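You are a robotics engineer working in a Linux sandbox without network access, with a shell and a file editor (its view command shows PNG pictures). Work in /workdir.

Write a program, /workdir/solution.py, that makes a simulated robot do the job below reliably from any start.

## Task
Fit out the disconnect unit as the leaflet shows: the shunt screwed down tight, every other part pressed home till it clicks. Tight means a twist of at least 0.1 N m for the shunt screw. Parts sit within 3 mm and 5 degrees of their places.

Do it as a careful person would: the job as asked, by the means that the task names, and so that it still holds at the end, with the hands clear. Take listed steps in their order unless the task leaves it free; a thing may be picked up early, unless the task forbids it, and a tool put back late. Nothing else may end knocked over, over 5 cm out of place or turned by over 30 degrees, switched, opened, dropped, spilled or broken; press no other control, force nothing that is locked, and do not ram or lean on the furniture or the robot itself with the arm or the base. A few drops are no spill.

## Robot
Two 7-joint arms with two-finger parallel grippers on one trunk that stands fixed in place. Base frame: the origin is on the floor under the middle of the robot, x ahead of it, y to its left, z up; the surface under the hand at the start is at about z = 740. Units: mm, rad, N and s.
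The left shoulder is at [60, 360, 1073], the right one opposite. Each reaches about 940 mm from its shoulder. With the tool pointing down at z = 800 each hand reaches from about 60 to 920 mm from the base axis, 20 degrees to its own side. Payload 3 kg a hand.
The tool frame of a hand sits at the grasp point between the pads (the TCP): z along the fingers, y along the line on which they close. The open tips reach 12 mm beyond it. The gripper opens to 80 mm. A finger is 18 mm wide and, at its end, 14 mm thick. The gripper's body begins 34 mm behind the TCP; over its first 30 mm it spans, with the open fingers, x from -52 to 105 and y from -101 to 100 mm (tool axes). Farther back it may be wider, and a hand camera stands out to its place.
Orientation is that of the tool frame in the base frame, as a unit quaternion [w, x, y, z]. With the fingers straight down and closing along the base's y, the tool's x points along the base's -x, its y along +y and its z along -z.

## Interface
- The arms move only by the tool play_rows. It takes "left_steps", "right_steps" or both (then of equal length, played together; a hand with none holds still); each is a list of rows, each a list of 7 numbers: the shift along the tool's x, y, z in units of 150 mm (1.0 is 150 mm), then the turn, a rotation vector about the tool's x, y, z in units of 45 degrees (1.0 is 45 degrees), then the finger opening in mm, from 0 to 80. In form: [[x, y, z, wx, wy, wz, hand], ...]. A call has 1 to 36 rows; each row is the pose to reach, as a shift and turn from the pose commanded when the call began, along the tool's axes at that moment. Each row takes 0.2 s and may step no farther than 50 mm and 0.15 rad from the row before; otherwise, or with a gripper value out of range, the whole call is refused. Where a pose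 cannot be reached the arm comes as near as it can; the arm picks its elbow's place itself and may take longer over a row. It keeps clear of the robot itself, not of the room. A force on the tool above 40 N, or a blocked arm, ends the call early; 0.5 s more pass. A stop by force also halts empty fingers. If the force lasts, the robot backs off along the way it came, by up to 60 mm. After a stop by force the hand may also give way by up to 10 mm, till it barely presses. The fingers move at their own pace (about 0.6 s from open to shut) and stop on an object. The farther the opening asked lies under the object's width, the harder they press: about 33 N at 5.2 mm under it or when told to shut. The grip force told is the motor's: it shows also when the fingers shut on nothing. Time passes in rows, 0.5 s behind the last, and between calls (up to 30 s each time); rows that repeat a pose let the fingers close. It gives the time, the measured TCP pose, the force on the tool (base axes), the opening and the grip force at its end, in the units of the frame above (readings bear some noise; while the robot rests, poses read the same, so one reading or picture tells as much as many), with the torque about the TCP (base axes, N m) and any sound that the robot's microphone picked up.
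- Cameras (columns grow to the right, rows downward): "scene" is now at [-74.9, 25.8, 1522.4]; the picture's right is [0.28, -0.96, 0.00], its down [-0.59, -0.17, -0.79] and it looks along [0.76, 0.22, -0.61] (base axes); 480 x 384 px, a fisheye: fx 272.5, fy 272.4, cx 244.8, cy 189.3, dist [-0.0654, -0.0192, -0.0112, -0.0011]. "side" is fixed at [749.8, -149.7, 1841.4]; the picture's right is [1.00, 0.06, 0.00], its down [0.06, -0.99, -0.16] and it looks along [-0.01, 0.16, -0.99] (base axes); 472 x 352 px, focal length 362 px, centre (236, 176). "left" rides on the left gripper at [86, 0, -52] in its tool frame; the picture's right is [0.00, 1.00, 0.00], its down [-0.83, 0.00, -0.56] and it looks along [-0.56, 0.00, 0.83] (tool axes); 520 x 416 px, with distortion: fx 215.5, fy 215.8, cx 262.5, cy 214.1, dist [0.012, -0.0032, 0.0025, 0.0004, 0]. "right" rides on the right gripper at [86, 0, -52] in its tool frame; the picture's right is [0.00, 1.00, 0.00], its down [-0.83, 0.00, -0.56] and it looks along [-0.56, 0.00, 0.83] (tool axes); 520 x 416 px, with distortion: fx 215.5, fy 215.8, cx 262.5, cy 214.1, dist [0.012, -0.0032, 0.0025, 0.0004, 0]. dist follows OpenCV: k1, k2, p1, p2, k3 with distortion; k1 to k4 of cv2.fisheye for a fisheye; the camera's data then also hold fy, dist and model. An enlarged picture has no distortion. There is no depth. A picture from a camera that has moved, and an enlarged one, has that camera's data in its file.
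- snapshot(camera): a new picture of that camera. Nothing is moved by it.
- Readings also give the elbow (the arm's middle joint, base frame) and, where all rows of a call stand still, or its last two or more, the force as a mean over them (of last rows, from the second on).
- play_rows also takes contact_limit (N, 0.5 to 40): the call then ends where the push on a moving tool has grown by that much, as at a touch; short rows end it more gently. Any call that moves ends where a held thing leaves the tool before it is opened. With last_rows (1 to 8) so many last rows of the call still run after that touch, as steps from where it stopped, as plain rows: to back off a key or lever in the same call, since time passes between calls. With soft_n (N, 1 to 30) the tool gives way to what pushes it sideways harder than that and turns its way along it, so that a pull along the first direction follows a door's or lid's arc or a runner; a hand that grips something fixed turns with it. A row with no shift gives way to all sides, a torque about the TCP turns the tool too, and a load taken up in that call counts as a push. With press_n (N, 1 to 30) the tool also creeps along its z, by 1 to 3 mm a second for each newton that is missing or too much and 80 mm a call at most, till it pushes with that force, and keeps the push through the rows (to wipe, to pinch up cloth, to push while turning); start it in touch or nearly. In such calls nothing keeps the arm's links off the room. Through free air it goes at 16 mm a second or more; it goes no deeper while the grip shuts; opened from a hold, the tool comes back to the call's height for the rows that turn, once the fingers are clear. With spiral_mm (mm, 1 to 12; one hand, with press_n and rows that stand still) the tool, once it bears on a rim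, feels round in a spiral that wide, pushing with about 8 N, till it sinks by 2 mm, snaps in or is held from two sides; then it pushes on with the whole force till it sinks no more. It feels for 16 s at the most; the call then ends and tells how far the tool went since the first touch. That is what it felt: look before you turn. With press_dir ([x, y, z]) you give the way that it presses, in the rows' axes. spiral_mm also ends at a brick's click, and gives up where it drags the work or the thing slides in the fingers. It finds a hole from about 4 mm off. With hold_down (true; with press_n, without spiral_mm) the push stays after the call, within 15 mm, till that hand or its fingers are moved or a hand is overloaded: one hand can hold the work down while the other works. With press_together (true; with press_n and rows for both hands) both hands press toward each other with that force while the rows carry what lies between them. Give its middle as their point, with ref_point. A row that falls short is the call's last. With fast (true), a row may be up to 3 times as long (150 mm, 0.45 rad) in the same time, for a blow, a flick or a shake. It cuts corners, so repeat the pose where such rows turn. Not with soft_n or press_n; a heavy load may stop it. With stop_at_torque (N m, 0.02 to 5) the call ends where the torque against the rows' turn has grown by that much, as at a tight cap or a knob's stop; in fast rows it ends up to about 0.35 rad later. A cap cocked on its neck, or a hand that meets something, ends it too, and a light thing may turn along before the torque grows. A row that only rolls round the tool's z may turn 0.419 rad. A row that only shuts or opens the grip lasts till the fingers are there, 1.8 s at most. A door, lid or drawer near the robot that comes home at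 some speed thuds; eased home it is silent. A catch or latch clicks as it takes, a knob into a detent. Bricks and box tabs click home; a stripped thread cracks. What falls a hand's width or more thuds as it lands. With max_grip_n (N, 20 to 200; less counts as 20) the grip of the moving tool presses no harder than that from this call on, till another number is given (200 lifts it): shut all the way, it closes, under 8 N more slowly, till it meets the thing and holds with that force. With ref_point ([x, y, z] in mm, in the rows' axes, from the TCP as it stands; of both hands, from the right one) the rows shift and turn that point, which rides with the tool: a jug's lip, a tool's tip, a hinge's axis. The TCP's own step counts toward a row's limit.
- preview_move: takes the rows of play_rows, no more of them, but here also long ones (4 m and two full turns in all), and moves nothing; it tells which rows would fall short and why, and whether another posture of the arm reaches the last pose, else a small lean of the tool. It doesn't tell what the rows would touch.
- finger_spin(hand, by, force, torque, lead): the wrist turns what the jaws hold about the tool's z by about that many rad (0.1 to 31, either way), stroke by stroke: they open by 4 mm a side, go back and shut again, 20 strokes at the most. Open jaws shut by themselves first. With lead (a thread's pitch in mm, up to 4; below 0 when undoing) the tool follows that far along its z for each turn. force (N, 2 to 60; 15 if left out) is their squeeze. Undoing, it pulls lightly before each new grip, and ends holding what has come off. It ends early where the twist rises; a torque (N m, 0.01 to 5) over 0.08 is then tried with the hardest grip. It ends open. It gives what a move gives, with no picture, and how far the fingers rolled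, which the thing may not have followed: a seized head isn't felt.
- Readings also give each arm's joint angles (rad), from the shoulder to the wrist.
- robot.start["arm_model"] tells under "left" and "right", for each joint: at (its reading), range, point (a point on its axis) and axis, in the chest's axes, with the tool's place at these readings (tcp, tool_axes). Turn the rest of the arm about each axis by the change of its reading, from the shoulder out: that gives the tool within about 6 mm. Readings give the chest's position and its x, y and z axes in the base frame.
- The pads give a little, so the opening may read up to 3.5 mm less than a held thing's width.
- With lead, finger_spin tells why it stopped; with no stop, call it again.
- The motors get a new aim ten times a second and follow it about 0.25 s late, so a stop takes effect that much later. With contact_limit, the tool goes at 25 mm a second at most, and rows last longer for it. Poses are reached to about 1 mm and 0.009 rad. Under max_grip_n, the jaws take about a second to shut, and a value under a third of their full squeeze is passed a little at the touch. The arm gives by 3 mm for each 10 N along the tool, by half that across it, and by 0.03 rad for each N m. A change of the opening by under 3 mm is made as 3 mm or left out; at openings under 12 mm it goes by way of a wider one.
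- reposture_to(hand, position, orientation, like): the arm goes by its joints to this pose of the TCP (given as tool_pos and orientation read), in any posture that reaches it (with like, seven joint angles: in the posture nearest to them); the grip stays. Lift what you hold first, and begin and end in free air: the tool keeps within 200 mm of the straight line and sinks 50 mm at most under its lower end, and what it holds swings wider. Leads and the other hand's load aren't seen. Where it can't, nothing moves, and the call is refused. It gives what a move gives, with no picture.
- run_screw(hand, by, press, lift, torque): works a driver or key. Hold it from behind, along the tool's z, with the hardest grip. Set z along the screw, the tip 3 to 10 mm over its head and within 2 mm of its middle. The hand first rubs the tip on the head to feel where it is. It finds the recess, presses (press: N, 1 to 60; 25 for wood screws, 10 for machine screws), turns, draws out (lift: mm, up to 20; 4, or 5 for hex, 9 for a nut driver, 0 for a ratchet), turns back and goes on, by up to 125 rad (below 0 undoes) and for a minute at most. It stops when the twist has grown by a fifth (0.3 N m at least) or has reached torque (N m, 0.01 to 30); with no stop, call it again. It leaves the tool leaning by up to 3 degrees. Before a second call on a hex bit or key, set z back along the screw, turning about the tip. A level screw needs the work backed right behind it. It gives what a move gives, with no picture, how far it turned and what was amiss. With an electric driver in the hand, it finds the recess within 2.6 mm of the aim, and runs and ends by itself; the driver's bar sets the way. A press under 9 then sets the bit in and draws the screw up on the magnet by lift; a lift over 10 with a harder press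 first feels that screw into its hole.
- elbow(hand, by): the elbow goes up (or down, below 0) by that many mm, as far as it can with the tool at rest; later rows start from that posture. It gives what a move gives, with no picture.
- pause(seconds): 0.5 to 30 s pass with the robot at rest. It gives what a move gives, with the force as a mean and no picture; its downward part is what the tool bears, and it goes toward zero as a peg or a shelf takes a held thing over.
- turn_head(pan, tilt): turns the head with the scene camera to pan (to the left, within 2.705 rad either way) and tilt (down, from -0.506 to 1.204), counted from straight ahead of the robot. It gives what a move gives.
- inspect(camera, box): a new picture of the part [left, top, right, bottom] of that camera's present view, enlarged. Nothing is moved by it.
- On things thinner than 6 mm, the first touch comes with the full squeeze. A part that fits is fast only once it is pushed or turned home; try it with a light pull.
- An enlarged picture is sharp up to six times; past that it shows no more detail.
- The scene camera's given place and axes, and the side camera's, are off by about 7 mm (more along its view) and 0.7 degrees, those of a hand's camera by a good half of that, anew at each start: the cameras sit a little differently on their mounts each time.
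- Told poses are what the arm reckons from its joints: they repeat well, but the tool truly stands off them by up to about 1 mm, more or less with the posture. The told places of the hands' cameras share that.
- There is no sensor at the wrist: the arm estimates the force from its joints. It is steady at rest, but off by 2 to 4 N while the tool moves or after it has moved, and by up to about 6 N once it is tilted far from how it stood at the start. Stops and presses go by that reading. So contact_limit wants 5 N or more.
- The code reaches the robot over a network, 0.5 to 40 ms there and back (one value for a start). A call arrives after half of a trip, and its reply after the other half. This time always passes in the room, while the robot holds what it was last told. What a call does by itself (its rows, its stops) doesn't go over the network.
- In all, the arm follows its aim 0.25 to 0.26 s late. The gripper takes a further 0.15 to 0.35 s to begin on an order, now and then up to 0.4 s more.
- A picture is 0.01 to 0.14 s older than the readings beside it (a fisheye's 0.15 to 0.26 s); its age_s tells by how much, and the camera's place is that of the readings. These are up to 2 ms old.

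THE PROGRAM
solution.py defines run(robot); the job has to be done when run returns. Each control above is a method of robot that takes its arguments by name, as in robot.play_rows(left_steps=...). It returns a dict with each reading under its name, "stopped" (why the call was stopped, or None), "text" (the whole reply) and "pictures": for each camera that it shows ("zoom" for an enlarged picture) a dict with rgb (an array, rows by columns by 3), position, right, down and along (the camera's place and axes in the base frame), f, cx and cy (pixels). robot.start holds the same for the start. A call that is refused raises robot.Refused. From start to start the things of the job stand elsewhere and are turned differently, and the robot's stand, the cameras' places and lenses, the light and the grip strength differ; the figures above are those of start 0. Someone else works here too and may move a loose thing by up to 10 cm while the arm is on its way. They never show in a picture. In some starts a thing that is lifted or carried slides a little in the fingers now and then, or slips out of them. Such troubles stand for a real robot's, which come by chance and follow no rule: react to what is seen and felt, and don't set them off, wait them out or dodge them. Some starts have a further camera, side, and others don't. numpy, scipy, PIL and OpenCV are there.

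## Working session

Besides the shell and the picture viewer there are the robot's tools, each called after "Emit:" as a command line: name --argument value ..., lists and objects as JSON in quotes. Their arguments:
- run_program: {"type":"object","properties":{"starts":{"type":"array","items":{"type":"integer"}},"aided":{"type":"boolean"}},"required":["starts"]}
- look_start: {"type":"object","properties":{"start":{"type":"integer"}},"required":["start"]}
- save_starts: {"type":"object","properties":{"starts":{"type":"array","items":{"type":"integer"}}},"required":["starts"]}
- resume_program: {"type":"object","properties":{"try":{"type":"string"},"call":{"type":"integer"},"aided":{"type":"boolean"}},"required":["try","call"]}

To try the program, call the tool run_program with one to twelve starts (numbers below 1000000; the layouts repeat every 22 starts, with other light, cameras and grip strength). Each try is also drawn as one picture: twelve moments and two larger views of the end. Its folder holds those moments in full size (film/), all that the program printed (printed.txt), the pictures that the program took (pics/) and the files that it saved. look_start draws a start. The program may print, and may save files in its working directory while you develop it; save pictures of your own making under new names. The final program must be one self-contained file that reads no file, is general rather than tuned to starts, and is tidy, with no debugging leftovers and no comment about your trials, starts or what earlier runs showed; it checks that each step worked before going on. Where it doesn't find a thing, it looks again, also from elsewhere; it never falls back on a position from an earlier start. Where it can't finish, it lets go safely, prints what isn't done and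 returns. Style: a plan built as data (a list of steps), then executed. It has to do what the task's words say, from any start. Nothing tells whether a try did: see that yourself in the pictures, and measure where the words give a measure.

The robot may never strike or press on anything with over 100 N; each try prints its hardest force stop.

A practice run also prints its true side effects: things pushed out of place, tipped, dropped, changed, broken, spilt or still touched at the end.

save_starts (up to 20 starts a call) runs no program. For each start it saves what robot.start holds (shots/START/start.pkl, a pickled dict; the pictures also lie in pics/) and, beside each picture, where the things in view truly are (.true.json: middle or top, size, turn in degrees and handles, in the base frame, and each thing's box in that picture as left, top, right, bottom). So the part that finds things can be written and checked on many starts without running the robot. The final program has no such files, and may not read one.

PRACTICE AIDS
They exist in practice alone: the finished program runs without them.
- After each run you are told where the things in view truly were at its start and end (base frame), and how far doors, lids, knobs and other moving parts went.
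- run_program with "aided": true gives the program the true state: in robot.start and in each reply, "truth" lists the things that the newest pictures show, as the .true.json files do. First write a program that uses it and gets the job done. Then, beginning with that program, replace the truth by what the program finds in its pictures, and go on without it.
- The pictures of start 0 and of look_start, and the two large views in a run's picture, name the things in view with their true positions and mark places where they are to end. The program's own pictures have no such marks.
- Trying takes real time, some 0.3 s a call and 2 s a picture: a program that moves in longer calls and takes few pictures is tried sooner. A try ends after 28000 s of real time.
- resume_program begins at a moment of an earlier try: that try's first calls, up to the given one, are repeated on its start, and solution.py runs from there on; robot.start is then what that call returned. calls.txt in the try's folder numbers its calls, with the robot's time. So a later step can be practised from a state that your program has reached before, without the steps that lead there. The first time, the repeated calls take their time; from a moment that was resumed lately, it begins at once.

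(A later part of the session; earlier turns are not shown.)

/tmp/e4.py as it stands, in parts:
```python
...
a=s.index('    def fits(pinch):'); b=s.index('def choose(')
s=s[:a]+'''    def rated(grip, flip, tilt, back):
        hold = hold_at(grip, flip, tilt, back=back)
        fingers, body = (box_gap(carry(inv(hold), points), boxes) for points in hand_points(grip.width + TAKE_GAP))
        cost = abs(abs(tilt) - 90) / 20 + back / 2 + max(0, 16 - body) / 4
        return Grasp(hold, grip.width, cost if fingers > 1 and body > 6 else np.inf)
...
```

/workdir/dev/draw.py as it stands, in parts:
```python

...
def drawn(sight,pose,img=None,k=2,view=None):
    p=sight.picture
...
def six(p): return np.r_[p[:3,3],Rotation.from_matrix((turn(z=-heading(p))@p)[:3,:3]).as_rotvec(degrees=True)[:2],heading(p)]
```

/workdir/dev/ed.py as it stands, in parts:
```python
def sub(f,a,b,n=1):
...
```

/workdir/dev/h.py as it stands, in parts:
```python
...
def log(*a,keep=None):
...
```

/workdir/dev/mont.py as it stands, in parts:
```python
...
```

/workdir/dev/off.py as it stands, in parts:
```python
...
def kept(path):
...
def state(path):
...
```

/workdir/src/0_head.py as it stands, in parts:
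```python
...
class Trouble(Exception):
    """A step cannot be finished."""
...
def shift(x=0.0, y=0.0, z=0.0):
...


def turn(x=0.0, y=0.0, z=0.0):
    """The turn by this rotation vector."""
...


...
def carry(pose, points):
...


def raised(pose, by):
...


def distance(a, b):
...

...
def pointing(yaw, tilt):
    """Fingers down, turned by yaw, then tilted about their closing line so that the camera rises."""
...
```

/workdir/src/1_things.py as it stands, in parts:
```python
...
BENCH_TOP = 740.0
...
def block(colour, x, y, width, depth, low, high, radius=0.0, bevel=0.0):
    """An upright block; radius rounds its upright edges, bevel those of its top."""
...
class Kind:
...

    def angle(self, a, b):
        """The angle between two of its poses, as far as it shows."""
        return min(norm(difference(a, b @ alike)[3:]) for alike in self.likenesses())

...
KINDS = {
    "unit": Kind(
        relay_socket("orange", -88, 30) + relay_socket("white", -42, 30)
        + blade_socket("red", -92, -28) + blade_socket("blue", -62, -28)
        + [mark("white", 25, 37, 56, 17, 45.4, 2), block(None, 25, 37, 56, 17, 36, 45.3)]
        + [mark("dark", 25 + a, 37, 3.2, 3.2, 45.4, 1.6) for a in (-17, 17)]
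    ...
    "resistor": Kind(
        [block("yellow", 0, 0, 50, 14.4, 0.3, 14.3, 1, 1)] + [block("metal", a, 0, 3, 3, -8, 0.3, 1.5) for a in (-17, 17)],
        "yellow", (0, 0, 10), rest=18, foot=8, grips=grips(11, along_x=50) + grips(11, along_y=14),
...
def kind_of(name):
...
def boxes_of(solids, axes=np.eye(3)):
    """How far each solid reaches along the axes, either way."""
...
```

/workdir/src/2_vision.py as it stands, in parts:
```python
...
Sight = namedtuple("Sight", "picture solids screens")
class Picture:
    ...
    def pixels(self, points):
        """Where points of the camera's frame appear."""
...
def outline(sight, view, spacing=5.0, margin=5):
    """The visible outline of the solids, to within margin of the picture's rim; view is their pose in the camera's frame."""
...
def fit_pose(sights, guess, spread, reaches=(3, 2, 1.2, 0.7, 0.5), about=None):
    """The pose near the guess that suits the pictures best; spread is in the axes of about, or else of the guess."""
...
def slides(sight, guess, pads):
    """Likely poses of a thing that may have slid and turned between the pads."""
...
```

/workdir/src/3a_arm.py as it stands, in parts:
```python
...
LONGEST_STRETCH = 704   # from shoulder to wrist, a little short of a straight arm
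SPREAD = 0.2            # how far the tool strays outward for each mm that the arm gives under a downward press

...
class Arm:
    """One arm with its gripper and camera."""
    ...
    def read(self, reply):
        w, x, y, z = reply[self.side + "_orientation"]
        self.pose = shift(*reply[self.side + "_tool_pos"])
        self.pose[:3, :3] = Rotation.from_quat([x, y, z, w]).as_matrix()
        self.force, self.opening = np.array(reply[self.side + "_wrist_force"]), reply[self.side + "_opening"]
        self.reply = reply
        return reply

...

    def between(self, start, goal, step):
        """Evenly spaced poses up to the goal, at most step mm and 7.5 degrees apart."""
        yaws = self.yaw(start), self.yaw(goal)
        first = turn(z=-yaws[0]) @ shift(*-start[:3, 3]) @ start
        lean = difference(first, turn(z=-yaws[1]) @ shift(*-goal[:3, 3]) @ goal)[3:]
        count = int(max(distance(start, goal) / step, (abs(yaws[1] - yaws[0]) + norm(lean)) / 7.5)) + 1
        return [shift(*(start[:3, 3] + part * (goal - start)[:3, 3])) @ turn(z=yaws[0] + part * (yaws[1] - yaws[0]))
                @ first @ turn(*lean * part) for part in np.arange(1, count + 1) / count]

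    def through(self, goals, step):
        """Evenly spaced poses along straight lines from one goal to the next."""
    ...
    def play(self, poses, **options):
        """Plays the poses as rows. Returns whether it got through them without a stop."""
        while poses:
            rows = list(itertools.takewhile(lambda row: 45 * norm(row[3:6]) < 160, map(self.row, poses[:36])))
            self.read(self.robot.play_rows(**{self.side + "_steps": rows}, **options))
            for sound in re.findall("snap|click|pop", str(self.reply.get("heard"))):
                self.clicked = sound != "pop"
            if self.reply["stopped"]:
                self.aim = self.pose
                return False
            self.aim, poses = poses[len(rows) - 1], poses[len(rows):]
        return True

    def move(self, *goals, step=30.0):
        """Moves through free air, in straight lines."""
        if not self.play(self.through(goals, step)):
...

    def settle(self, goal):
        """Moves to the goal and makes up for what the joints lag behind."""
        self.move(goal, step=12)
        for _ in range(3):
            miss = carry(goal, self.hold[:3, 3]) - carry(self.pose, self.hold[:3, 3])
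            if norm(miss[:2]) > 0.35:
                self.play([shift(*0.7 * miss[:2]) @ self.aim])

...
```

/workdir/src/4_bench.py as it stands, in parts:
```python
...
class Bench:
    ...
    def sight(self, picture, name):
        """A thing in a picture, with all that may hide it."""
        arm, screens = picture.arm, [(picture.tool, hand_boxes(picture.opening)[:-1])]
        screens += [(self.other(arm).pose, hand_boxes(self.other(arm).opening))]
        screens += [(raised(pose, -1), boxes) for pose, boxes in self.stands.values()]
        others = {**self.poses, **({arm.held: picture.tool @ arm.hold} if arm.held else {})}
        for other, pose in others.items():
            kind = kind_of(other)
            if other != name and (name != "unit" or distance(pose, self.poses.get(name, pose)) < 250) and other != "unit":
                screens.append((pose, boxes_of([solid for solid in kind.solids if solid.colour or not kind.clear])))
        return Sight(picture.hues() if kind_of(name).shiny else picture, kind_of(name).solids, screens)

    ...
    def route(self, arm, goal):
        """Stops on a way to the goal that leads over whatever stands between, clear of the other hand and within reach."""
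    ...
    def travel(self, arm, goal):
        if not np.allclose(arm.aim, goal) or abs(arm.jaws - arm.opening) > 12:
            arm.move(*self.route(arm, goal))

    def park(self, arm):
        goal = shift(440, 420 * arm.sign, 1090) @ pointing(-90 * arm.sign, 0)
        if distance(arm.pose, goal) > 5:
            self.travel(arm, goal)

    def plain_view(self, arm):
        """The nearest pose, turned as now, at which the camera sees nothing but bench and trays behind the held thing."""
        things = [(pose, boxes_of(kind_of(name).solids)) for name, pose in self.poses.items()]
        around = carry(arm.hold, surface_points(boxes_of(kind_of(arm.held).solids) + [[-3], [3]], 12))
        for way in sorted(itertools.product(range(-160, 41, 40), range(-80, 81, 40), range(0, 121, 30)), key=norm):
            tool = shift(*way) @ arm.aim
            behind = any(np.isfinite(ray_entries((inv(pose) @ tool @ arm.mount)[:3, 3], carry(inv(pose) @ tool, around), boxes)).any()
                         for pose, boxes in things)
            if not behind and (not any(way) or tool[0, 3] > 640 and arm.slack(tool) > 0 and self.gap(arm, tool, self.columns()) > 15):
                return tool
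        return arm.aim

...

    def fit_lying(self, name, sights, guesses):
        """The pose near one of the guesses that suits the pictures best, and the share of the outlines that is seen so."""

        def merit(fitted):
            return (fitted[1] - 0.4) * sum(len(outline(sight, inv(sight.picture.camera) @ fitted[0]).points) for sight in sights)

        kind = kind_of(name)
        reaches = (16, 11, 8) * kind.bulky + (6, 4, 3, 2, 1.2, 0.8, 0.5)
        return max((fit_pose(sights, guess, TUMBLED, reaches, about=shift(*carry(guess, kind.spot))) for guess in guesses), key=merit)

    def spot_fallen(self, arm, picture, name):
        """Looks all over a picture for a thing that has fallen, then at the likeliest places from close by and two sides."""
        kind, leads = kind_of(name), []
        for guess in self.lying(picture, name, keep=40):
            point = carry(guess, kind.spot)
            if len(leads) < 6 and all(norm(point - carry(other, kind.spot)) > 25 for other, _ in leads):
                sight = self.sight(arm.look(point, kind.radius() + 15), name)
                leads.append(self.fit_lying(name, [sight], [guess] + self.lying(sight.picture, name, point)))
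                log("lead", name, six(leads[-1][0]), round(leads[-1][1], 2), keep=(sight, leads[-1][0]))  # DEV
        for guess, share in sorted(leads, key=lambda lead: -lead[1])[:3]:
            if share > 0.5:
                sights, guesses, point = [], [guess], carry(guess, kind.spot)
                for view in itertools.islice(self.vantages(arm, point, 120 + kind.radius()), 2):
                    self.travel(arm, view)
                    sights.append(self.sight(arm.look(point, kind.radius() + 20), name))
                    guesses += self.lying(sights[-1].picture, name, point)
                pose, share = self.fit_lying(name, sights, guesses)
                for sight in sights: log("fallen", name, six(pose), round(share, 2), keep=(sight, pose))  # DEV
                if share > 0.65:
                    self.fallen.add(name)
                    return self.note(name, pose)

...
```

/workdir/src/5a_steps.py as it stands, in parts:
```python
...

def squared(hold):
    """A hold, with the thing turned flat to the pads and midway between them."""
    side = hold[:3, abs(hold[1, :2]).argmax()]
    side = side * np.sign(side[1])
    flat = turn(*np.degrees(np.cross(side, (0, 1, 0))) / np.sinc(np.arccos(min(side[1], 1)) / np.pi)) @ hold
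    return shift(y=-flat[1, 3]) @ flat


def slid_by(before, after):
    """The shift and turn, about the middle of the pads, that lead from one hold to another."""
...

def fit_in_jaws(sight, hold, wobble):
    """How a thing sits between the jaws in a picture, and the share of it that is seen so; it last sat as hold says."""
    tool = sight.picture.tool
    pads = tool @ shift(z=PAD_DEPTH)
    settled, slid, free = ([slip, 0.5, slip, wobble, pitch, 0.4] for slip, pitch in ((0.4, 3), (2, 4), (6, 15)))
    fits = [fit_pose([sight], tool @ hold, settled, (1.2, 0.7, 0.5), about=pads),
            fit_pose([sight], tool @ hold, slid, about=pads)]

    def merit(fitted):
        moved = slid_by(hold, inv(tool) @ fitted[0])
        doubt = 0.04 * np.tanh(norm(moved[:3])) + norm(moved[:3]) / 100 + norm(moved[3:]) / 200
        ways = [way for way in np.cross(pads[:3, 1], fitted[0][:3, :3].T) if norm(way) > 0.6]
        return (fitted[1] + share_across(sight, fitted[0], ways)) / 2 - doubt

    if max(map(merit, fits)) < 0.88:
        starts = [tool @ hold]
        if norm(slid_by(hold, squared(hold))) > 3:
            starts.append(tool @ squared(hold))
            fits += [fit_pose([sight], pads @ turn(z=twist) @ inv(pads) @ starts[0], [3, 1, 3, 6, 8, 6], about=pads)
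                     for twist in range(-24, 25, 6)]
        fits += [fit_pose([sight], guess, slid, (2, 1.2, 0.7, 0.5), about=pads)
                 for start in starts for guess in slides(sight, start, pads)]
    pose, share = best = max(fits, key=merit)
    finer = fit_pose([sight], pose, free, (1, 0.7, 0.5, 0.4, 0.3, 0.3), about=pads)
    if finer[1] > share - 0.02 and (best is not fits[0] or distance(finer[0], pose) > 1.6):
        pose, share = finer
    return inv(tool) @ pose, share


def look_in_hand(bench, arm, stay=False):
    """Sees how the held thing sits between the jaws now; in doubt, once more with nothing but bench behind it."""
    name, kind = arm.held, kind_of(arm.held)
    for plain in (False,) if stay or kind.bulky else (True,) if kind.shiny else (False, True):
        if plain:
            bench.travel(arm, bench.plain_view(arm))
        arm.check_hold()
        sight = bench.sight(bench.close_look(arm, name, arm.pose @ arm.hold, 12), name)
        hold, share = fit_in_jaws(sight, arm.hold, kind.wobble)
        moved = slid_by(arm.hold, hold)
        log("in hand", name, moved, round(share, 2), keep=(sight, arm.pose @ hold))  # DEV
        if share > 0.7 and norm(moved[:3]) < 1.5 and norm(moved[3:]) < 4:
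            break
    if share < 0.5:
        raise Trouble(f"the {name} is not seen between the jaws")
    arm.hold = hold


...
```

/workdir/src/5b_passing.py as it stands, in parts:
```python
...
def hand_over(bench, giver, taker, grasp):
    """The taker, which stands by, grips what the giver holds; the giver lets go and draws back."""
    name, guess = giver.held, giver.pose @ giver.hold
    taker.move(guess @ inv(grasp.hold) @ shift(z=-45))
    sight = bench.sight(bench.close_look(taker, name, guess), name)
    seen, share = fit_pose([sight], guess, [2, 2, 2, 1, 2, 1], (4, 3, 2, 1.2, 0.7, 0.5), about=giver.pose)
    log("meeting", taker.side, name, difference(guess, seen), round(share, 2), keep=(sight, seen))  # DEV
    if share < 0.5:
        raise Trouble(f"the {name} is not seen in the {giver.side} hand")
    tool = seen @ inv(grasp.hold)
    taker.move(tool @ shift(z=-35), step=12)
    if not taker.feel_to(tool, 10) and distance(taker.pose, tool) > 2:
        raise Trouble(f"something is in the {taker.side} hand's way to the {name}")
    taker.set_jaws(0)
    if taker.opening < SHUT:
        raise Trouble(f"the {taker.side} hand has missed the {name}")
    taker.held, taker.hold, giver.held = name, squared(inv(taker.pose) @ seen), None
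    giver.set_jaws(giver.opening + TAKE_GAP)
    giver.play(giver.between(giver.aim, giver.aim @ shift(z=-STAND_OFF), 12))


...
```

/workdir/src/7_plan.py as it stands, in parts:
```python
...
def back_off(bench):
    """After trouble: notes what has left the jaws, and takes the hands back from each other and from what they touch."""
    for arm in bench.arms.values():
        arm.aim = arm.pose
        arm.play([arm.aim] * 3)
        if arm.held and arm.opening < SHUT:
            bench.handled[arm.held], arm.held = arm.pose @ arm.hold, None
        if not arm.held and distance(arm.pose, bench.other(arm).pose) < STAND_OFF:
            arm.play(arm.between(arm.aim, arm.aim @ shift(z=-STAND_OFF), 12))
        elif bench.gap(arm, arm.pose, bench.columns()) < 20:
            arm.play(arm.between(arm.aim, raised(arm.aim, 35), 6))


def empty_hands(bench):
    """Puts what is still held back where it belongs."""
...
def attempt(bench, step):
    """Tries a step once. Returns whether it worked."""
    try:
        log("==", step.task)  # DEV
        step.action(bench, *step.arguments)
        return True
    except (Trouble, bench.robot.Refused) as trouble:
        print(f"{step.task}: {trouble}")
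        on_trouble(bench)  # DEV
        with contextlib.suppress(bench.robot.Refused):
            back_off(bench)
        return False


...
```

```bash
cd /workdir && cat > dev/o38.py <<'E'
exec(open('/workdir/dev/off.py').read())
p,d=kept('036_start203/k032'); k=KINDS['screw']
s=Sight(p,k.solids,d['screens']); pads=p.tool@shift(z=2)
hold=shift(0,0,10.5)@turn(y=180)
for dx in (-6,-3,0,3,6):
  for dz in (-6,-3,0,3):
    pose,sh=fit_pose([s],p.tool@shift(dx,0,dz)@hold,[2,.5,2,3,15,.4],about=pads)
    print(dx,dz,six(inv(p.tool)@pose).round(1),round(sh,2))
print([six(inv(p.tool)@g).round() for g in slides(s,p.tool@hold,pads)])
h,sh=fit_in_jaws(s,hold,3); print(six(h),sh)
cv2.imwrite('/workdir/view/a.png',drawn(s,p.tool@h))
E
python3 dev/o38.py
```

```text
-6 -6 [  -5.5   -1.1    5.6    0.5 -172.8   -0.3] 0.19
-6 -3 [ -6.4  -1.2   7.2   0.  179.3   0.1] 0.23
-6 0 [ -9.1  -1.    7.1   1.  161.4   0.8] 0.11
-6 3 [  -4.8   -2.5   14.8    0.8 -172.5   -0.5] 0.52
-3 -6 [  -3.2   -1.1    4.5    0.1 -179.    -0. ] 0.21
-3 -3 [ -4.3  -1.1   6.4   0.5 172.6   0.4] 0.2
-3 0 [  -1.8   -2.2   12.9    0.2 -177.7   -0.1] 0.44
-3 3 [  -2.8   -2.4   13.9    0.1 -178.9   -0. ] 0.48
0 -6 [ -1.   -0.9   4.    0.7 169.6   0.5] 0.11
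0 -3 [   1.8   -1.7    7.7    1.1 -169.9   -0.7] 0.16
0 0 [   1.5   -0.3   10.5    0.1 -171.8   -0.1] 0.07
0 3 [ -1.   -2.4  13.1   0.6 174.5   0.4] 0.48
3 -6 [  2.2  -0.2   4.1   0.1 174.4   0. ] 0.02
3 -3 [   4.5   -0.1    8.3    0.  -173.2   -0. ] 0.07
3 0 [  1.9  -2.2  11.2   1.1 170.1   0.7] 0.48
3 3 [  0.5  -1.3  15.9   0.9 160.1   0.6] 0.15
6 -6 [  7.4  -0.2   7.2   0.  174.2  -0. ] 0.07
6 -3 [  5.   -1.9   9.2   1.6 165.3   1.1] 0.43
6 0 [  3.3  -2.2  10.6   1.5 165.8   1. ] 0.49
6 3 [  1.8  -2.4  11.6   1.3 167.3   0.8] 0.5
[array([  4.,  -0.,  13.,  -0., 144.,   0.]), array([ -4.,  -0.,   8.,  -0., 150.,   0.]), array([ -0.,  -0.,  15.,   0., 156.,  -0.]), array([  1.,  -0.,  12.,  -0., 162.,   0.]), array([  1.,  -0.,  11.,   0., 168.,  -0.]), array([  0.,  -0.,  11.,  -0., 174.,  -0.]), array([ -0.,  -0.,  12.,   0., 180.,   0.]), array([   1.,   -0.,   10.,    0., -174.,    0.]), array([   2.,   -0.,   10.,    0., -168.,    0.]), array([   2.,   -0.,   10.,    0., -162.,    0.]), array([   1.,   -0.,   10.,   -0., -156.,   -0.]), array([   2.,   -0.,    9.,    0., -150.,    0.]), array([   5.,   -0.,    8.,   -0., -144.,    0.])]
[  1.8   -2.24  11.58   1.33 167.73  -0.01] 0.5114948866347915
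```

```bash
cd /workdir && cat dev/ed.py && python3 - <<'E'
import sys; sys.path.insert(0,'dev')
from ed import sub
sub('3a_arm.py','''SPREAD = 0.2 ''','''EASY_POSTURE = [0.1, 0.2, -0.1, 1.8, 0.0, 1.1, -1.6]    # the joints' angles at an arm's resting place
SPREAD = 0.2 ''')
sub('3a_arm.py','''        self.reply = reply
''','''        self.joints, self.reply = np.array(reply[self.side + "_joint angles"]), reply
''')
sub('3a_arm.py','''    def between(self, start''','''    def wound(self):
        """Whether the shoulder has swung round toward the end of its range."""
        return abs(self.joints[[0, 2]]).max() > 1.5

    def between(self, start''')
sub('3a_arm.py','''            self.aim, poses = poses[len(rows) - 1], poses[len(rows):]
        return True
''','''            self.aim, poses = poses[len(rows) - 1], poses[len(rows):]
            if "out of reach" in self.reply["text"] and distance(self.aim, self.pose) > 3:
                self.aim, poses = self.pose, []
        return True
''')
sub('3a_arm.py','''    def settle(self, goal):''','''    def unwind(self, goal):
        """Goes to the goal by its joints, into the easy posture."""
        x, y, z, w = Rotation.from_matrix(goal[:3, :3]).as_quat().tolist()
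        self.read(self.robot.reposture_to(hand=self.side, position=goal[:3, 3].tolist(), orientation=[w, x, y, z],
                                          like=EASY_POSTURE))
        self.aim = self.pose

    def settle(self, goal):''')
sub('4_bench.py','''            arm.move(*self.route(arm, goal))

    def park(self, arm):
        goal = shift(440, 420 * arm.sign, 1090) @ pointing(-90 * arm.sign, 0)
        if distance(arm.pose, goal) > 5:
            self.travel(arm, goal)
''','''            arm.move(*self.route(arm, goal))
            log("joints", arm.side, arm.joints)  # DEV
            if arm.wound():
                self.park(arm)
                arm.move(*self.route(arm, goal))

    def park(self, arm):
        """Takes the hand to its resting place, and the arm into its easy posture."""
        goal = shift(650, 450 * arm.sign, 1200 if arm.held == "driver" else 1090) @ pointing(-90 * arm.sign, 0)
        if distance(arm.pose, goal) > 5:
            arm.play(arm.through(self.route(arm, goal), 30))
        if distance(arm.pose, goal) > 5 or abs(arm.joints - EASY_POSTURE).max() > 0.8:
            if arm.reply["stopped"] or arm.pose[2, 3] < goal[2, 3] - 120:
                raise Trouble(f"the {arm.side} arm does not get away from the work")
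            log("UNWIND", arm.side, arm.joints, six(arm.pose))  # DEV
            arm.unwind(goal)
            log("unwound", arm.side, arm.joints, six(arm.pose))  # DEV
''')
sub('7_plan.py','''            arm.play(arm.between(arm.aim, raised(arm.aim, 35), 6))
''','''            arm.play(arm.between(arm.aim, raised(arm.aim, 35), 6))
    for arm in filter(Arm.wound, bench.arms.values()):
        bench.park(arm)
''')
sub('7_plan.py','''contextlib.suppress(bench.robot.Refused)''','''contextlib.suppress(Trouble, bench.robot.Refused)''')
sub('5a_steps.py','''def squared(hold):
    """A hold, with the thing turned flat to the pads and midway between them."""
    side = hold[:3, abs(hold[1, :2]).argmax()]
    side = side * np.sign(side[1])
''','''def squared(kind, hold):
    """A hold, with the thing turned flat to the pads and midway between them."""
    side = hold[:3, :2] @ hold[1, :2] if kind.symmetry == 1 else hold[:3, abs(hold[1, :2]).argmax()]
    side = side * np.sign(side[1]) / norm(side)
''')
sub('5a_steps.py','def fit_in_jaws(sight, hold, wobble):','def fit_in_jaws(sight, kind, hold):')
sub('5a_steps.py','([slip, 0.5, slip, wobble, pitch, 0.4]','([slip, 0.5, slip, kind.wobble, pitch, 0.4]')
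sub('5a_steps.py','''slid_by(hold, squared(hold))) > 3:
            starts.append(tool @ squared(hold))''','''slid_by(hold, squared(kind, hold))) > 3:
            starts.append(tool @ squared(kind, hold))''')
sub('5a_steps.py','fit_in_jaws(sight, arm.hold, kind.wobble)','fit_in_jaws(sight, kind, arm.hold)')
sub('5b_passing.py','squared(inv(taker.pose) @ seen)','squared(kind_of(name), inv(taker.pose) @ seen)')
sub('5b_passing.py','''    seen, share = fit_pose([sight], guess, [2, 2, 2, 1, 2, 1], (4, 3, 2, 1.2, 0.7, 0.5), about=giver.pose)
''','''    about = shift(*(giver.pose - sight.picture.camera)[:3, 3]) @ sight.picture.camera
    seen, share = fit_pose([sight], guess, [2, 2, 0.5, 1.5, 1.5, 1.5], (4, 3, 2, 1.2, 0.7, 0.5), about=about)
''')
E
sed -n '/^DROPPED shunt/,/^TROUBLE 3/p' runs/036_start204/trace.txt | grep -v "^  \[" | cut -c1-150 | head -40;  python3 dev/mont.py view/m.png 2 0.7 runs/036_start204/k0{08,09,10,11}.jpg
```

```text
def sub(f,a,b,n=1):
    s=open('/workdir/src/'+f).read(); assert s.count(a)>=1,(f,a); open('/workdir/src/'+f,'w').write(s.replace(a,b) if n==0 else s.replace(a,b,n))
DROPPED shunt [752.07 -88.9  860.43   0.05  -0.42 -59.06]
TROUBLE 1 dropped for practice at ['lay_in', 'fetch', 'look_in_hand'] call 62
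STATE t1 call 62 t 89.2
== lay the shunt in its nest
lead shunt [ 785.09 -107.11  781.25   -8.06    9.51  173.06] 0.89 k002
lead shunt [ 799.87   23.51  822.31    3.2  -132.19   93.  ] 0.67 k003
lead shunt [ 785.13 -107.12  781.23    8.45   -9.41   -6.95] 0.89 k004
lead shunt [ 785.18 -107.12  781.55    9.48   -9.55   -6.7 ] 0.88 k005
lead shunt [ 785.2  -107.11  781.56    8.38   -9.54   -6.91] 0.88 k006
lead shunt [ 785.13 -107.26  781.33    7.58   -9.46   -6.97] 0.9 k007
fallen shunt [ 785.75 -106.93  784.17    7.64  -10.32   -6.77] 0.69 k008
fallen shunt [ 785.75 -106.93  784.17    7.64  -10.32   -6.77] 0.69 k009
measured shunt [ 0.22  1.2  -1.08 -0.67 -0.62 -0.37] 0.36 k010
lead shunt [ 785.18 -107.41  780.75   -7.92    9.31  173.17] 0.89 k011
lead shunt [ 799.83   23.25  821.93    3.15 -132.16   93.02] 0.69 k012
lead shunt [ 785.36 -107.37  781.17    8.7    -9.51   -6.81] 0.89 k013
lead shunt [ 785.43 -107.03  782.1    15.6    -9.72   -5.5 ] 0.76 k014
lead shunt [ 785.34 -107.4   781.15    8.32   -9.54   -6.79] 0.9 k015
lead shunt [ 785.27 -107.49  780.85    8.15   -9.39   -6.85] 0.91 k016
fallen shunt [ 785.88 -106.98  784.56    7.78  -10.46   -6.74] 0.69 k017
fallen shunt [ 785.88 -106.98  784.56    7.78  -10.46   -6.74] 0.69 k018
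measured shunt [-0.1   0.99 -1.35 -1.   -0.46 -0.24] 0.37 k019
lead shunt [ 784.79 -106.73  780.51   -8.      9.53  173.24] 0.92 k020
lead shunt [ 799.08   24.09  821.35    3.14 -132.18   93.14] 0.72 k021
lead shunt [ 784.7  -106.69  780.03    8.95   -9.3    -6.71] 0.89 k022
lead shunt [ 784.83 -106.79  780.55    7.97   -9.41   -6.71] 0.89 k023
lead shunt [ 784.71 -106.7   780.14    8.63   -9.21   -6.73] 0.88 k024
lead shunt [ 784.72 -106.73  780.24    8.46   -9.34   -6.7 ] 0.9 k025
fallen shunt [ 785.91 -106.51  784.03   -7.68   10.11  173.28] 0.7 k026
fallen shunt [ 785.91 -106.51  784.03   -7.68   10.11  173.28] 0.7 k027
measured shunt [-0.02 -0.36 -0.55  0.62  0.17  0.19] 0.33 k028
lead shunt [ 785.01 -107.05  780.86   -8.1     9.33  173.23] 0.9 k029
lead shunt [ 799.47   23.74  821.91    3.21 -132.17   93.12] 0.68 k030
lead shunt [ 785.01 -106.99  780.73    8.84   -9.23   -6.7 ] 0.87 k031
lead shunt [ 785.19 -107.04  781.41    8.6    -9.43   -6.66] 0.88 k032
lead shunt [ 785.15 -107.03  781.24    8.61   -9.37   -6.62] 0.87 k033
lead shunt [ 785.1  -106.98  781.36   11.98   -9.37   -6.06] 0.81 k034
fallen shunt [ 785.88 -106.36  783.82   -7.7    10.14  173.24] 0.7 k035
fallen shunt [ 785.88 -106.36  783.82   -7.7    10.14  173.24] 0.7 k036
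measured shunt [-0.25 -0.69 -0.62  0.76  0.31  0.1 ] 0.33 k037
```

View /workdir/view/m.png

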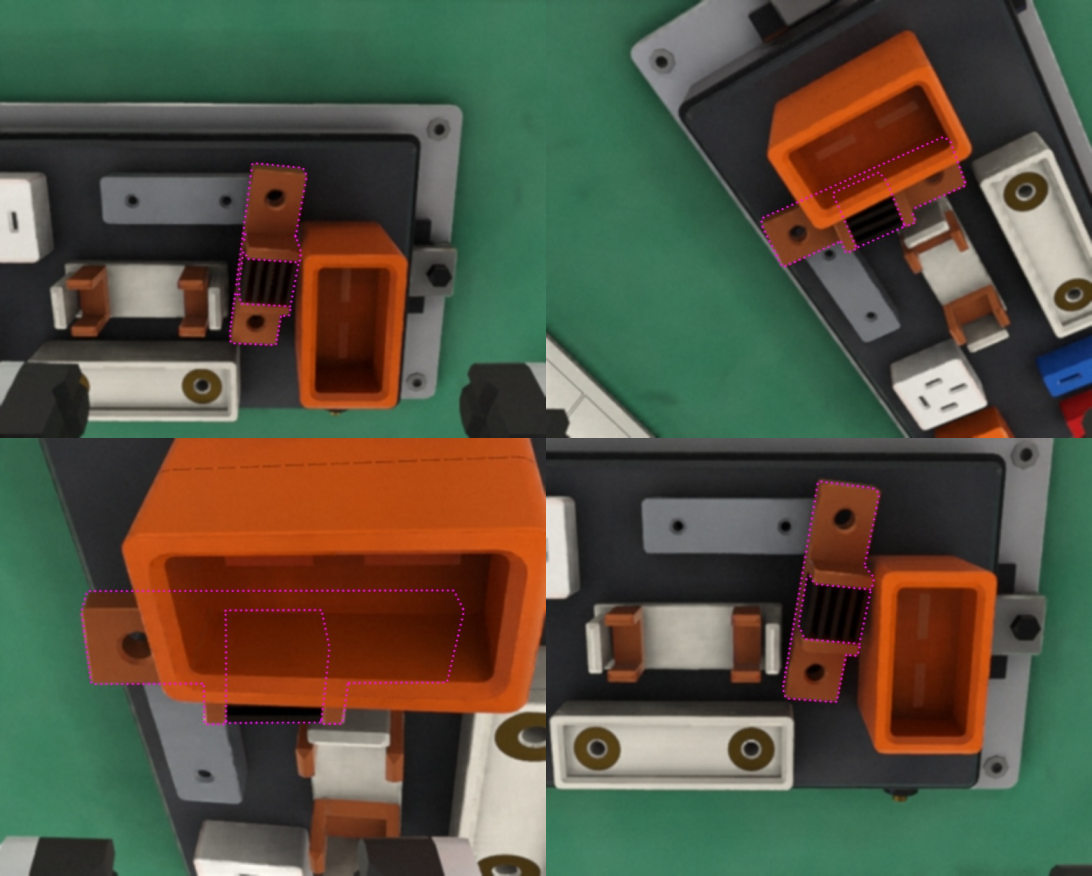

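```bash
cd /workdir && python3 - <<'E'
import sys; sys.path.insert(0,'dev')
from ed import sub
sub('4_bench.py','''            if other != name and (name != "unit" or distance(pose, self.poses.get(name, pose)) < 250) and other != "unit":
                screens.append((pose, boxes_of([solid for solid in kind.solids if solid.colour or not kind.clear])))
''','''            if other != name and (name != "unit" or distance(pose, self.poses.get(name, pose)) < 250):
                screens.append((raised(pose, -1), boxes_of([solid for solid in kind.solids if solid.colour or not kind.clear])))
''')
E
sed -n '/^DROPPED resistor/,$p' runs/036_start204/trace.txt | grep -v "^  \[" | cut -c1-150 | head -24;  python3 dev/mont.py view/m.png 2 0.7 runs/036_start204/k1{49,50,51,52}.jpg
```

```text
DROPPED resistor [ 691.63   13.49  822.05   -0.05    0.2  -103.35]
TROUBLE 5 dropped for practice at ['press_home', 'fetch', 'look_in_hand'] call 361
STATE t5 call 361 t 1725.4
== press the resistor home
lead resistor [ 675.57   16.59  748.76    0.28 -140.88 -100.32] 0.89 k143
lead resistor [675.66  16.53 749.09   1.98 139.97 -97.86] 0.88 k144
lead resistor [ 675.59   16.62  748.84    1.86 -139.91 -101.99] 0.91 k145
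lead resistor [ 675.85   16.74  749.48   10.89 -133.95 -112.29] 0.91 k146
lead resistor [ 675.9    16.78  749.79    9.25 -135.29 -110.43] 0.89 k147
lead resistor [ 675.73   16.59  749.25    1.39 -140.41 -101.5 ] 0.87 k148
fallen resistor [683.34  15.45 740.67   4.61  -0.33  79.91] 0.76 k149
fallen resistor [683.34  15.45 740.67   4.61  -0.33  79.91] 0.76 k150
measured resistor [ 0.07 -0.93 -0.1  -4.3  -0.27 -0.32] 0.8 k151
seen resistor [ 0.07 -0.93 -0.1  -4.3  -0.27 -0.32] tool [ 683.61   15.31  757.36   -0.15 -159.31  169.55] 50
in hand resistor [-0.03  0.38  0.2  -0.18 -1.61  0.02] 1.0 k152
in hand resistor [-0.06  0.13  0.07 -0.02 -0.06 -0.02] 1.0 k153
lowered [ 0.46 -0.42 -0.62] [-2.7  0.9  4.3]
measured resistor [ 0.72  0.93  0.6  -0.23 -2.91  0.08] 0.98 k154
seen resistor [ 0.72  0.93  0.6  -0.23 -2.91  0.08] tool [ 609.44   77.37  776.4     0.02 -168.06   57.91] 14
in hand resistor [ 0.34 -0.44  0.15  0.06 -0.05 -0.34] 0.94 k155
in hand resistor [ 0.17  0.03 -0.13 -0.01  0.47 -0.03] 0.92 k156
unit [ 1.05  1.09 -0.94  0.   -0.01 -0.12] 0.99 k157
lowered [0.6  0.88 7.49] [1.  3.9 0.1]
pressed resistor 12 {} [-1.53  1.48  1.9 ] [ 0.2  3.5 12.3] False
```

View /workdir/view/m.png

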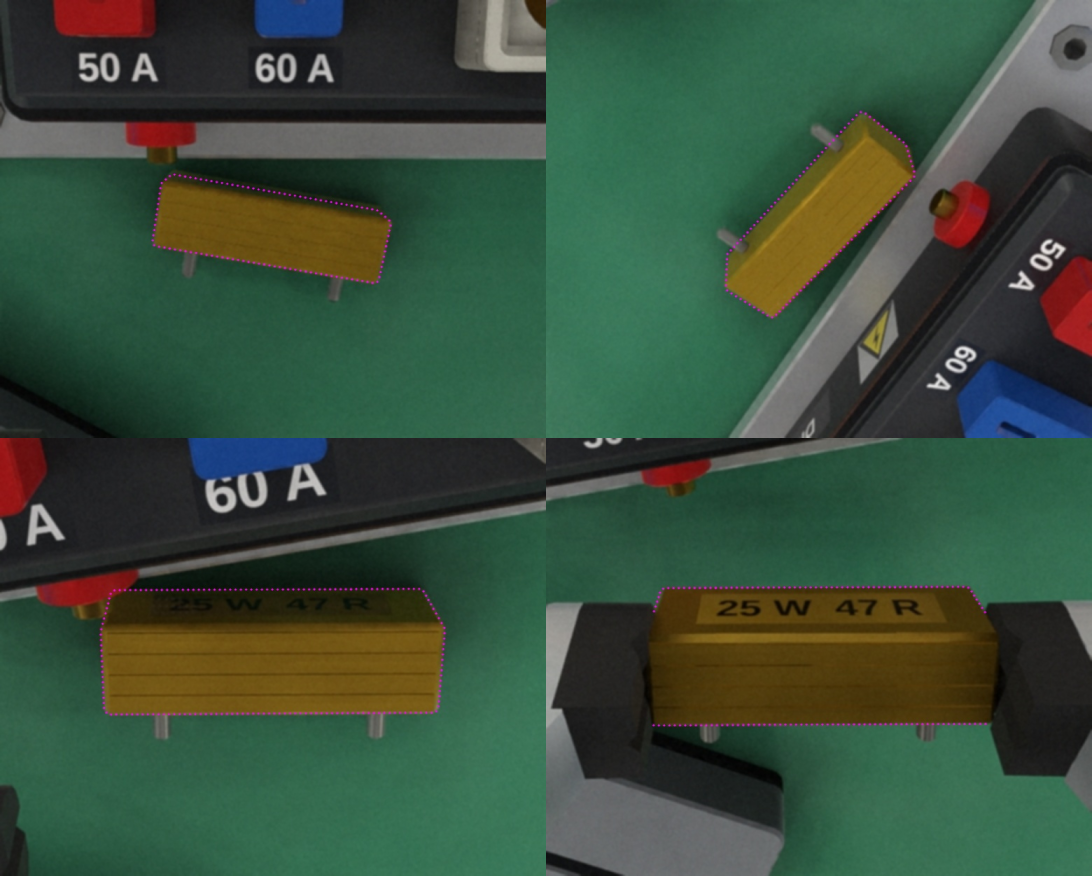

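```bash
cd /workdir && python3 - <<'E'
import sys; sys.path.insert(0,'dev')
from ed import sub
sub('1_things.py','''    def angle(self, a, b):''','''    def near_likenesses(self):
        """The quarter turns about the middle of its body after which that fills about the same room."""
        corners = np.vstack([solid.corners for solid in self.solids if solid.colour not in (None, "metal")])
        middle, size = shift(*(corners.max(0) + corners.min(0)) / 2), np.ptp(corners, axis=0)
        turns = (turn(*vector) for vector in Rotation.create_group("O").as_rotvec(degrees=True))
        return [middle @ alike @ inv(middle) for alike in turns if np.allclose(abs(alike[:3, :3]) @ size, size, rtol=0.2)]

    def angle(self, a, b):''')
sub('4_bench.py','''        def merit(fitted):
            return (fitted[1] - 0.4) * sum(len(outline(sight, inv(sight.picture.camera) @ fitted[0]).points) for sight in sights)
''','''        def merit(fitted):
            buried = BENCH_TOP - min(carry(fitted[0], solid.corners)[:, 2].min() for solid in kind.solids)
            length = sum(len(outline(sight, inv(sight.picture.camera) @ fitted[0]).points) for sight in sights)
            return (fitted[1] - 0.4 - 0.03 * max(0, buried - 3)) * length
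''')
sub('4_bench.py','''                pose, share = self.fit_lying(name, sights, guesses)
''','''                pose, _ = self.fit_lying(name, sights, guesses)
                pose, share = self.fit_lying(name, sights, [pose @ alike for alike in kind.near_likenesses()])
''')
E
cat > dev/o39.py <<'E'
exec(open('/workdir/dev/off.py').read())
import re
ims=[]
for run in ('035_start202','036_start203','036_start204'):
    L=[re.match(r'fallen (.*?) \[.*\] ([\d.]+) (k\d+)',l).groups() for l in open(f'/workdir/runs/{run}/trace.txt') if l.startswith('fallen')]
    b=state(run+'/state_1'); done=set()
    for (name,sh,k1),(_,_,k2) in zip(L[::2],L[1::2]):
        if name in done or float(sh)<.6: continue
        done.add(name); kind=kind_of(name); t=time.time()
        S=[]
        for k in (k1,k2):
            p,d=kept(run+'/'+k); S.append(Sight(p,kind.solids,d['screens']))
        pose,share=b.fit_lying(name,S,[d['pose']@a for a in kind.near_likenesses()])
        print(run,name,k1,sh,round(share,2),len(kind.near_likenesses()),round(kind.angle(pose,d['pose'])),six(pose).round(),round(time.time()-t,1))
        f=f'/tmp/f{len(ims)}.png'; cv2.imwrite(f,drawn(S[0],pose,k=1)); ims.append(f)
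open('/tmp/ims','w').write(' '.join(ims))
E
python3 dev/o39.py; python3 dev/mont.py view/m.png 5 0.6 $(cat /tmp/ims)
```

```text
035_start202 shunt k008 1.0 0.0 8 0 [ 588. -276.  747.    0.  180.   99.] 0.8
035_start202 screw 2 k025 0.66 0.43 8 2 [700. 133. 766.  -1.  -1. -72.] 0.3
035_start202 resistor k076 0.98 0.13 8 176 [ 732. -224.  763.   -0. -177. -178.] 0.5
035_start202 cartridge fuse k089 0.85 0.49 8 150 [ 683. -217.  742.    1. -174.    6.] 0.8
035_start202 white relay k109 0.91 0.51 24 0 [ 745.  161.  754.   -0.   91. -105.] 3.8
035_start202 orange relay k119 0.9 0.88 24 0 [ 746.  161.  755.   -1.   92. -105.] 3.6
035_start202 blue fuse k128 0.8 0.96 4 1 [ 695.  175.  764.    2.   89. -100.] 0.5
035_start202 red fuse k140 0.85 0.88 4 1 [ 743.  121.  746.   -1.   89. -158.] 0.5
035_start202 cover k155 0.66 0.0 4 177 [ 810. -414.  844.  -16. -106.  -90.] 0.4
036_start203 shunt k009 0.88 0.88 8 0 [ 751. -267.  741.   -0.   -0.  103.] 0.9
036_start203 screw 2 k026 0.96 0.96 8 2 [ 674. -351.  767.   -0.  179.  149.] 0.5
036_start204 shunt k008 0.69 0.7 8 0 [ 786. -107.  784.   -8.   10.  173.] 0.9
036_start204 screw 2 k126 0.98 0.98 8 2 [ 766. -239.  746.  -75.   -5. -121.] 0.5
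036_start204 resistor k149 0.76 0.64 8 97 [ 676.   17.  750.    1. -139. -101.] 0.8
036_start204 cartridge fuse k171 0.92 0.92 8 0 [ 712. -221.  748.   -7.    1.  108.] 0.9
036_start204 orange relay k191 0.99 0.99 24 0 [ 749.  139.  752.    0.   -0. -131.] 3.4
036_start204 red fuse k206 0.88 0.86 4 2 [ 663.  128.  763.   -3.   87. -179.] 0.4
036_start204 cover k224 0.93 0.92 4 0 [815.  77. 765. -24.  -0. -72.] 0.2
036_start204 service plug k237 0.76 0.75 8 0 [ 783. -264.  757.   -0.   71.  173.] 0.8
```

View /workdir/view/m.png

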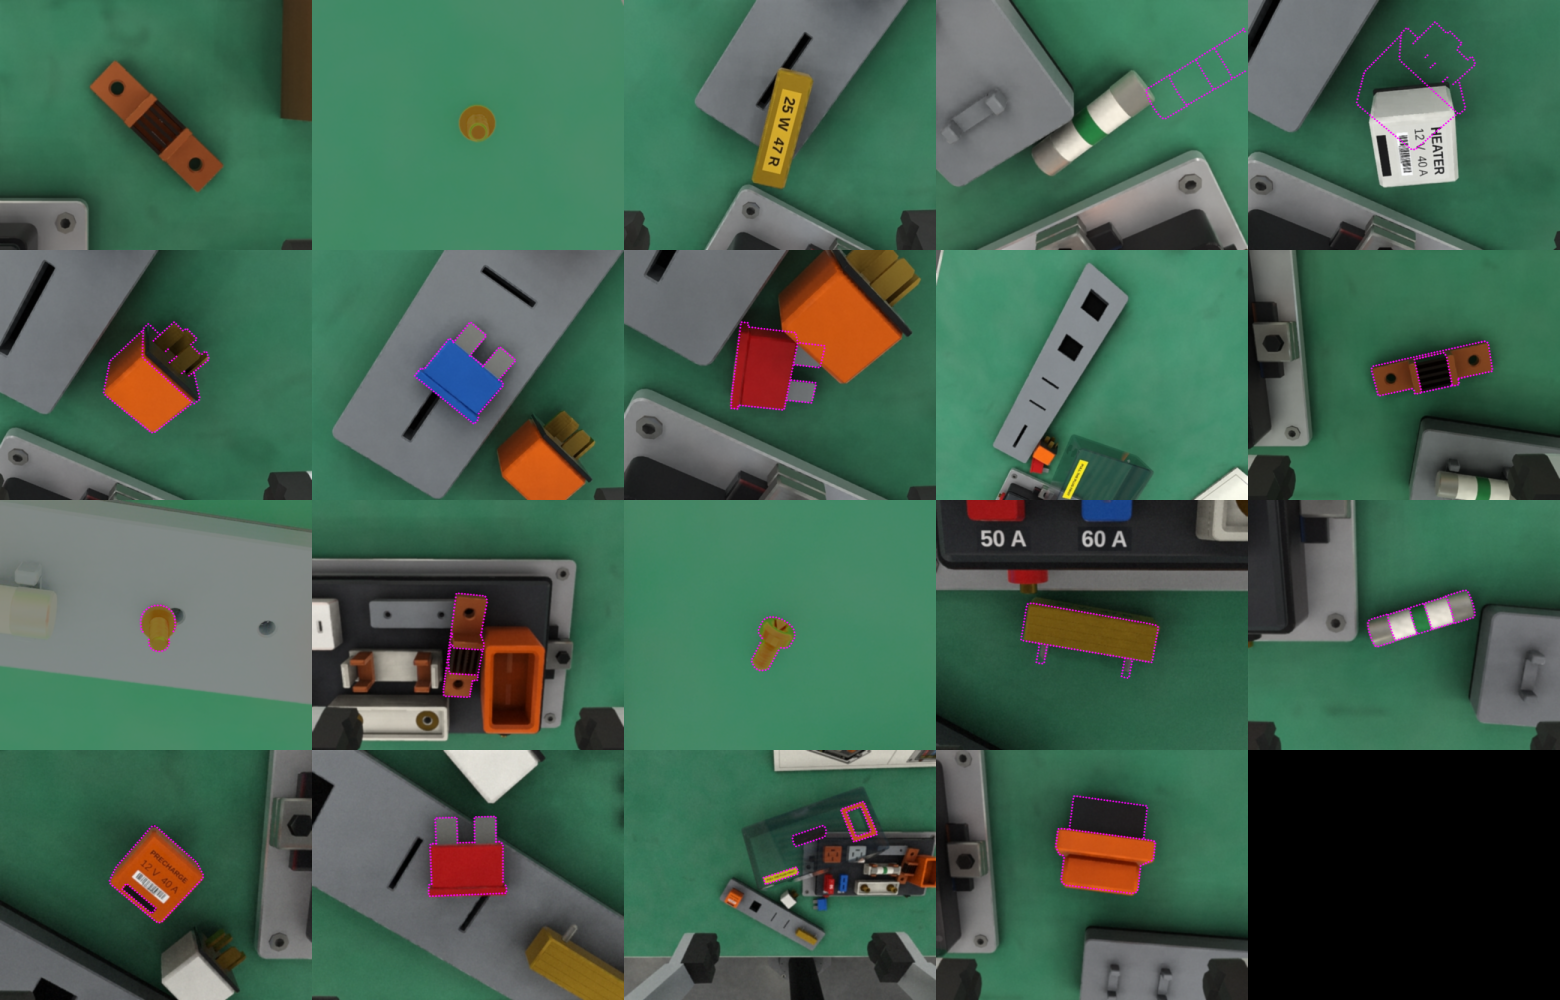

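```bash
cd /workdir && cat > dev/o40.py <<'E'
exec(open('/workdir/dev/off.py').read())
b=state('036_start204/state_1'); name='resistor'; kind=kind_of(name); S=[]
for k in ('k149','k150'):
    p,d=kept('036_start204/'+k); S.append(Sight(p,kind.solids,d['screens']))
pose,share=b.fit_lying(name,S,[d['pose']@a for a in kind.near_likenesses()])
print(pose,share)
pose,share=b.fit_lying(name,S,[pose]); print(pose,share)
for i,s in enumerate(S):
    im=drawn(s,pose,k=4); c=s.picture.pixels(carry(inv(s.picture.camera),pose[:3,3])).astype(int)*4
    cv2.imwrite(f'/tmp/g{i}.png',im[max(0,c[1]-400):c[1]+400,c[0]-450:c[0]+450])
    print(fit_pose([s],pose,[.01]*6,(.5,))[1])
E
python3 dev/o40.py; python3 dev/mont.py view/m.png 2 0.8 /tmp/g0.png /tmp/g1.png
```

```text
[[  0.18   0.19   0.97 676.46]
 [  0.98  -0.04  -0.17  17.07]
 [  0.     0.98  -0.2  750.19]
 [  0.     0.     0.     1.  ]] 0.6374900734809347
[[  0.18   0.19   0.97 676.46]
 [  0.98  -0.04  -0.17  17.04]
 [  0.     0.98  -0.2  750.19]
 [  0.     0.     0.     1.  ]] 0.6306512068306831
0.7739272142157567
0.48790419215902864
```

View /workdir/view/m.png

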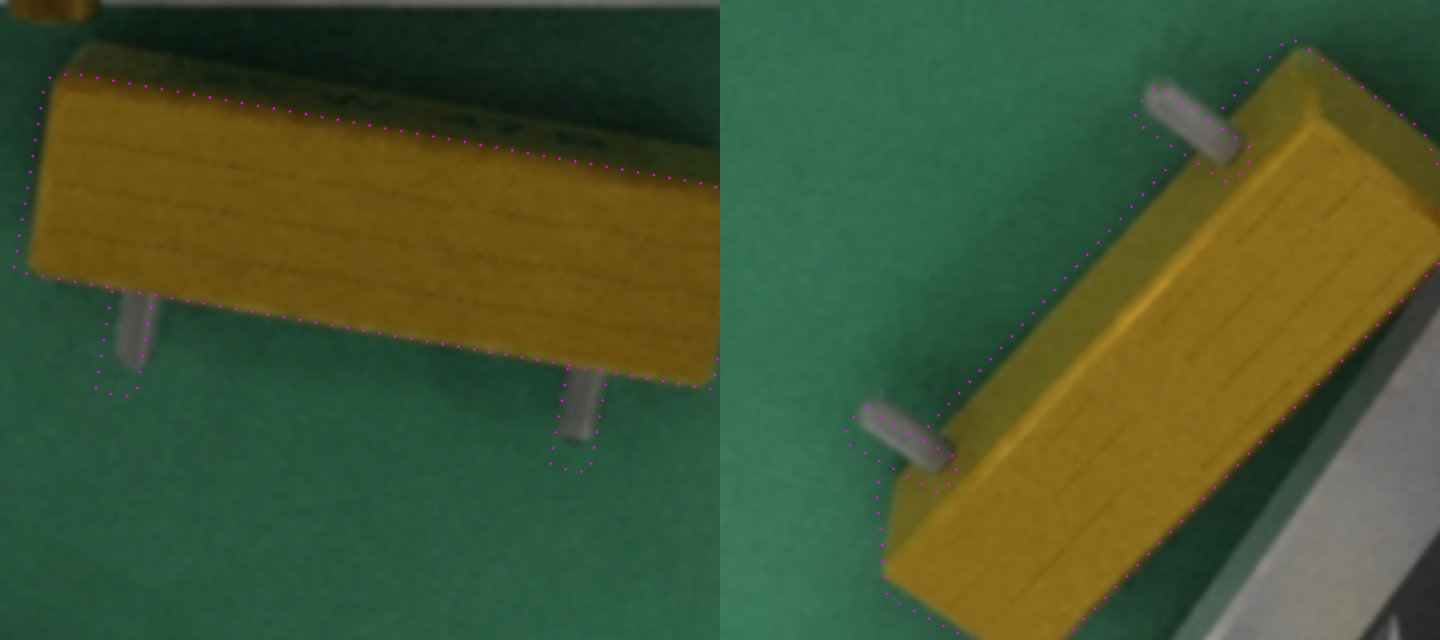

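```bash
cd /workdir && python3 - <<'E'
import sys; sys.path.insert(0,'dev')
from ed import sub
sub('1_things.py','block("metal", a, 0, 3, 3, -8, 0.3, 1.5)','block("metal", a, 0, 2.5, 2.5, -8, 0.3, 1.25)')
sub('4_bench.py','def fit_lying(self, name, sights, guesses):','def fit_lying(self, name, sights, guesses, rough=True):')
sub('4_bench.py','reaches = (16, 11, 8) * kind.bulky + (6, 4, 3, 2, 1.2, 0.8, 0.5)','reaches = ((16, 11, 8) * kind.bulky + (6, 4, 3, 2)) * rough + (1.5, 1.2, 0.8, 0.5)')
sub('4_bench.py','for alike in kind.near_likenesses()])','for alike in kind.near_likenesses()], rough=False)')
sub('4_bench.py','                if share > 0.65:','                if share > 0.62:')
E
sed -i 's/near_likenesses()\])/near_likenesses()],False)/; s/\[pose\]); print/[pose],False); print/' dev/o39.py dev/o40.py; sed -i "s/'035_start202','036_start203'/'036_start203'/" dev/o39.py; python3 dev/o40.py; python3 dev/o39.py
```

```text
[[  0.18   0.04   0.98 676.97]
 [  0.98  -0.01  -0.17  16.74]
 [  0.     1.    -0.04 748.32]
 [  0.     0.     0.     1.  ]] 0.7986977790303784
[[  0.18   0.04   0.98 676.97]
 [  0.98  -0.01  -0.17  16.74]
 [  0.     1.    -0.04 748.31]
 [  0.     0.     0.     1.  ]] 0.8023539739056461
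0.6145110966747049
0.991647017389276
036_start203 shunt k009 0.88 0.88 8 0 [ 751. -267.  741.    0.    0.  -77.] 0.5
036_start203 screw 2 k026 0.96 0.96 8 2 [ 674. -351.  767.   -0.  179.  149.] 0.3
036_start204 shunt k008 0.69 0.7 8 0 [ 786. -107.  784.    8.  -10.   -7.] 0.5
036_start204 screw 2 k126 0.98 0.97 8 2 [ 766. -239.  746.  -75.   -4. -119.] 0.3
036_start204 resistor k149 0.76 0.8 8 88 [ 677.   17.  748.    6. -127. -106.] 0.4
036_start204 cartridge fuse k171 0.92 0.92 8 4 [ 712. -221.  748.    3.   -0.  -72.] 0.5
036_start204 orange relay k191 0.99 0.99 24 0 [ 749.  139.  752.    0.   -0. -131.] 1.9
036_start204 red fuse k206 0.88 0.86 4 2 [663. 128. 763.   3. -88.   1.] 0.3
036_start204 cover k224 0.93 0.92 4 1 [815.  77. 764. -24.  -0. -72.] 0.1
036_start204 service plug k237 0.76 0.75 8 0 [ 783. -264.  757.   -0.   71.  173.] 0.5
```

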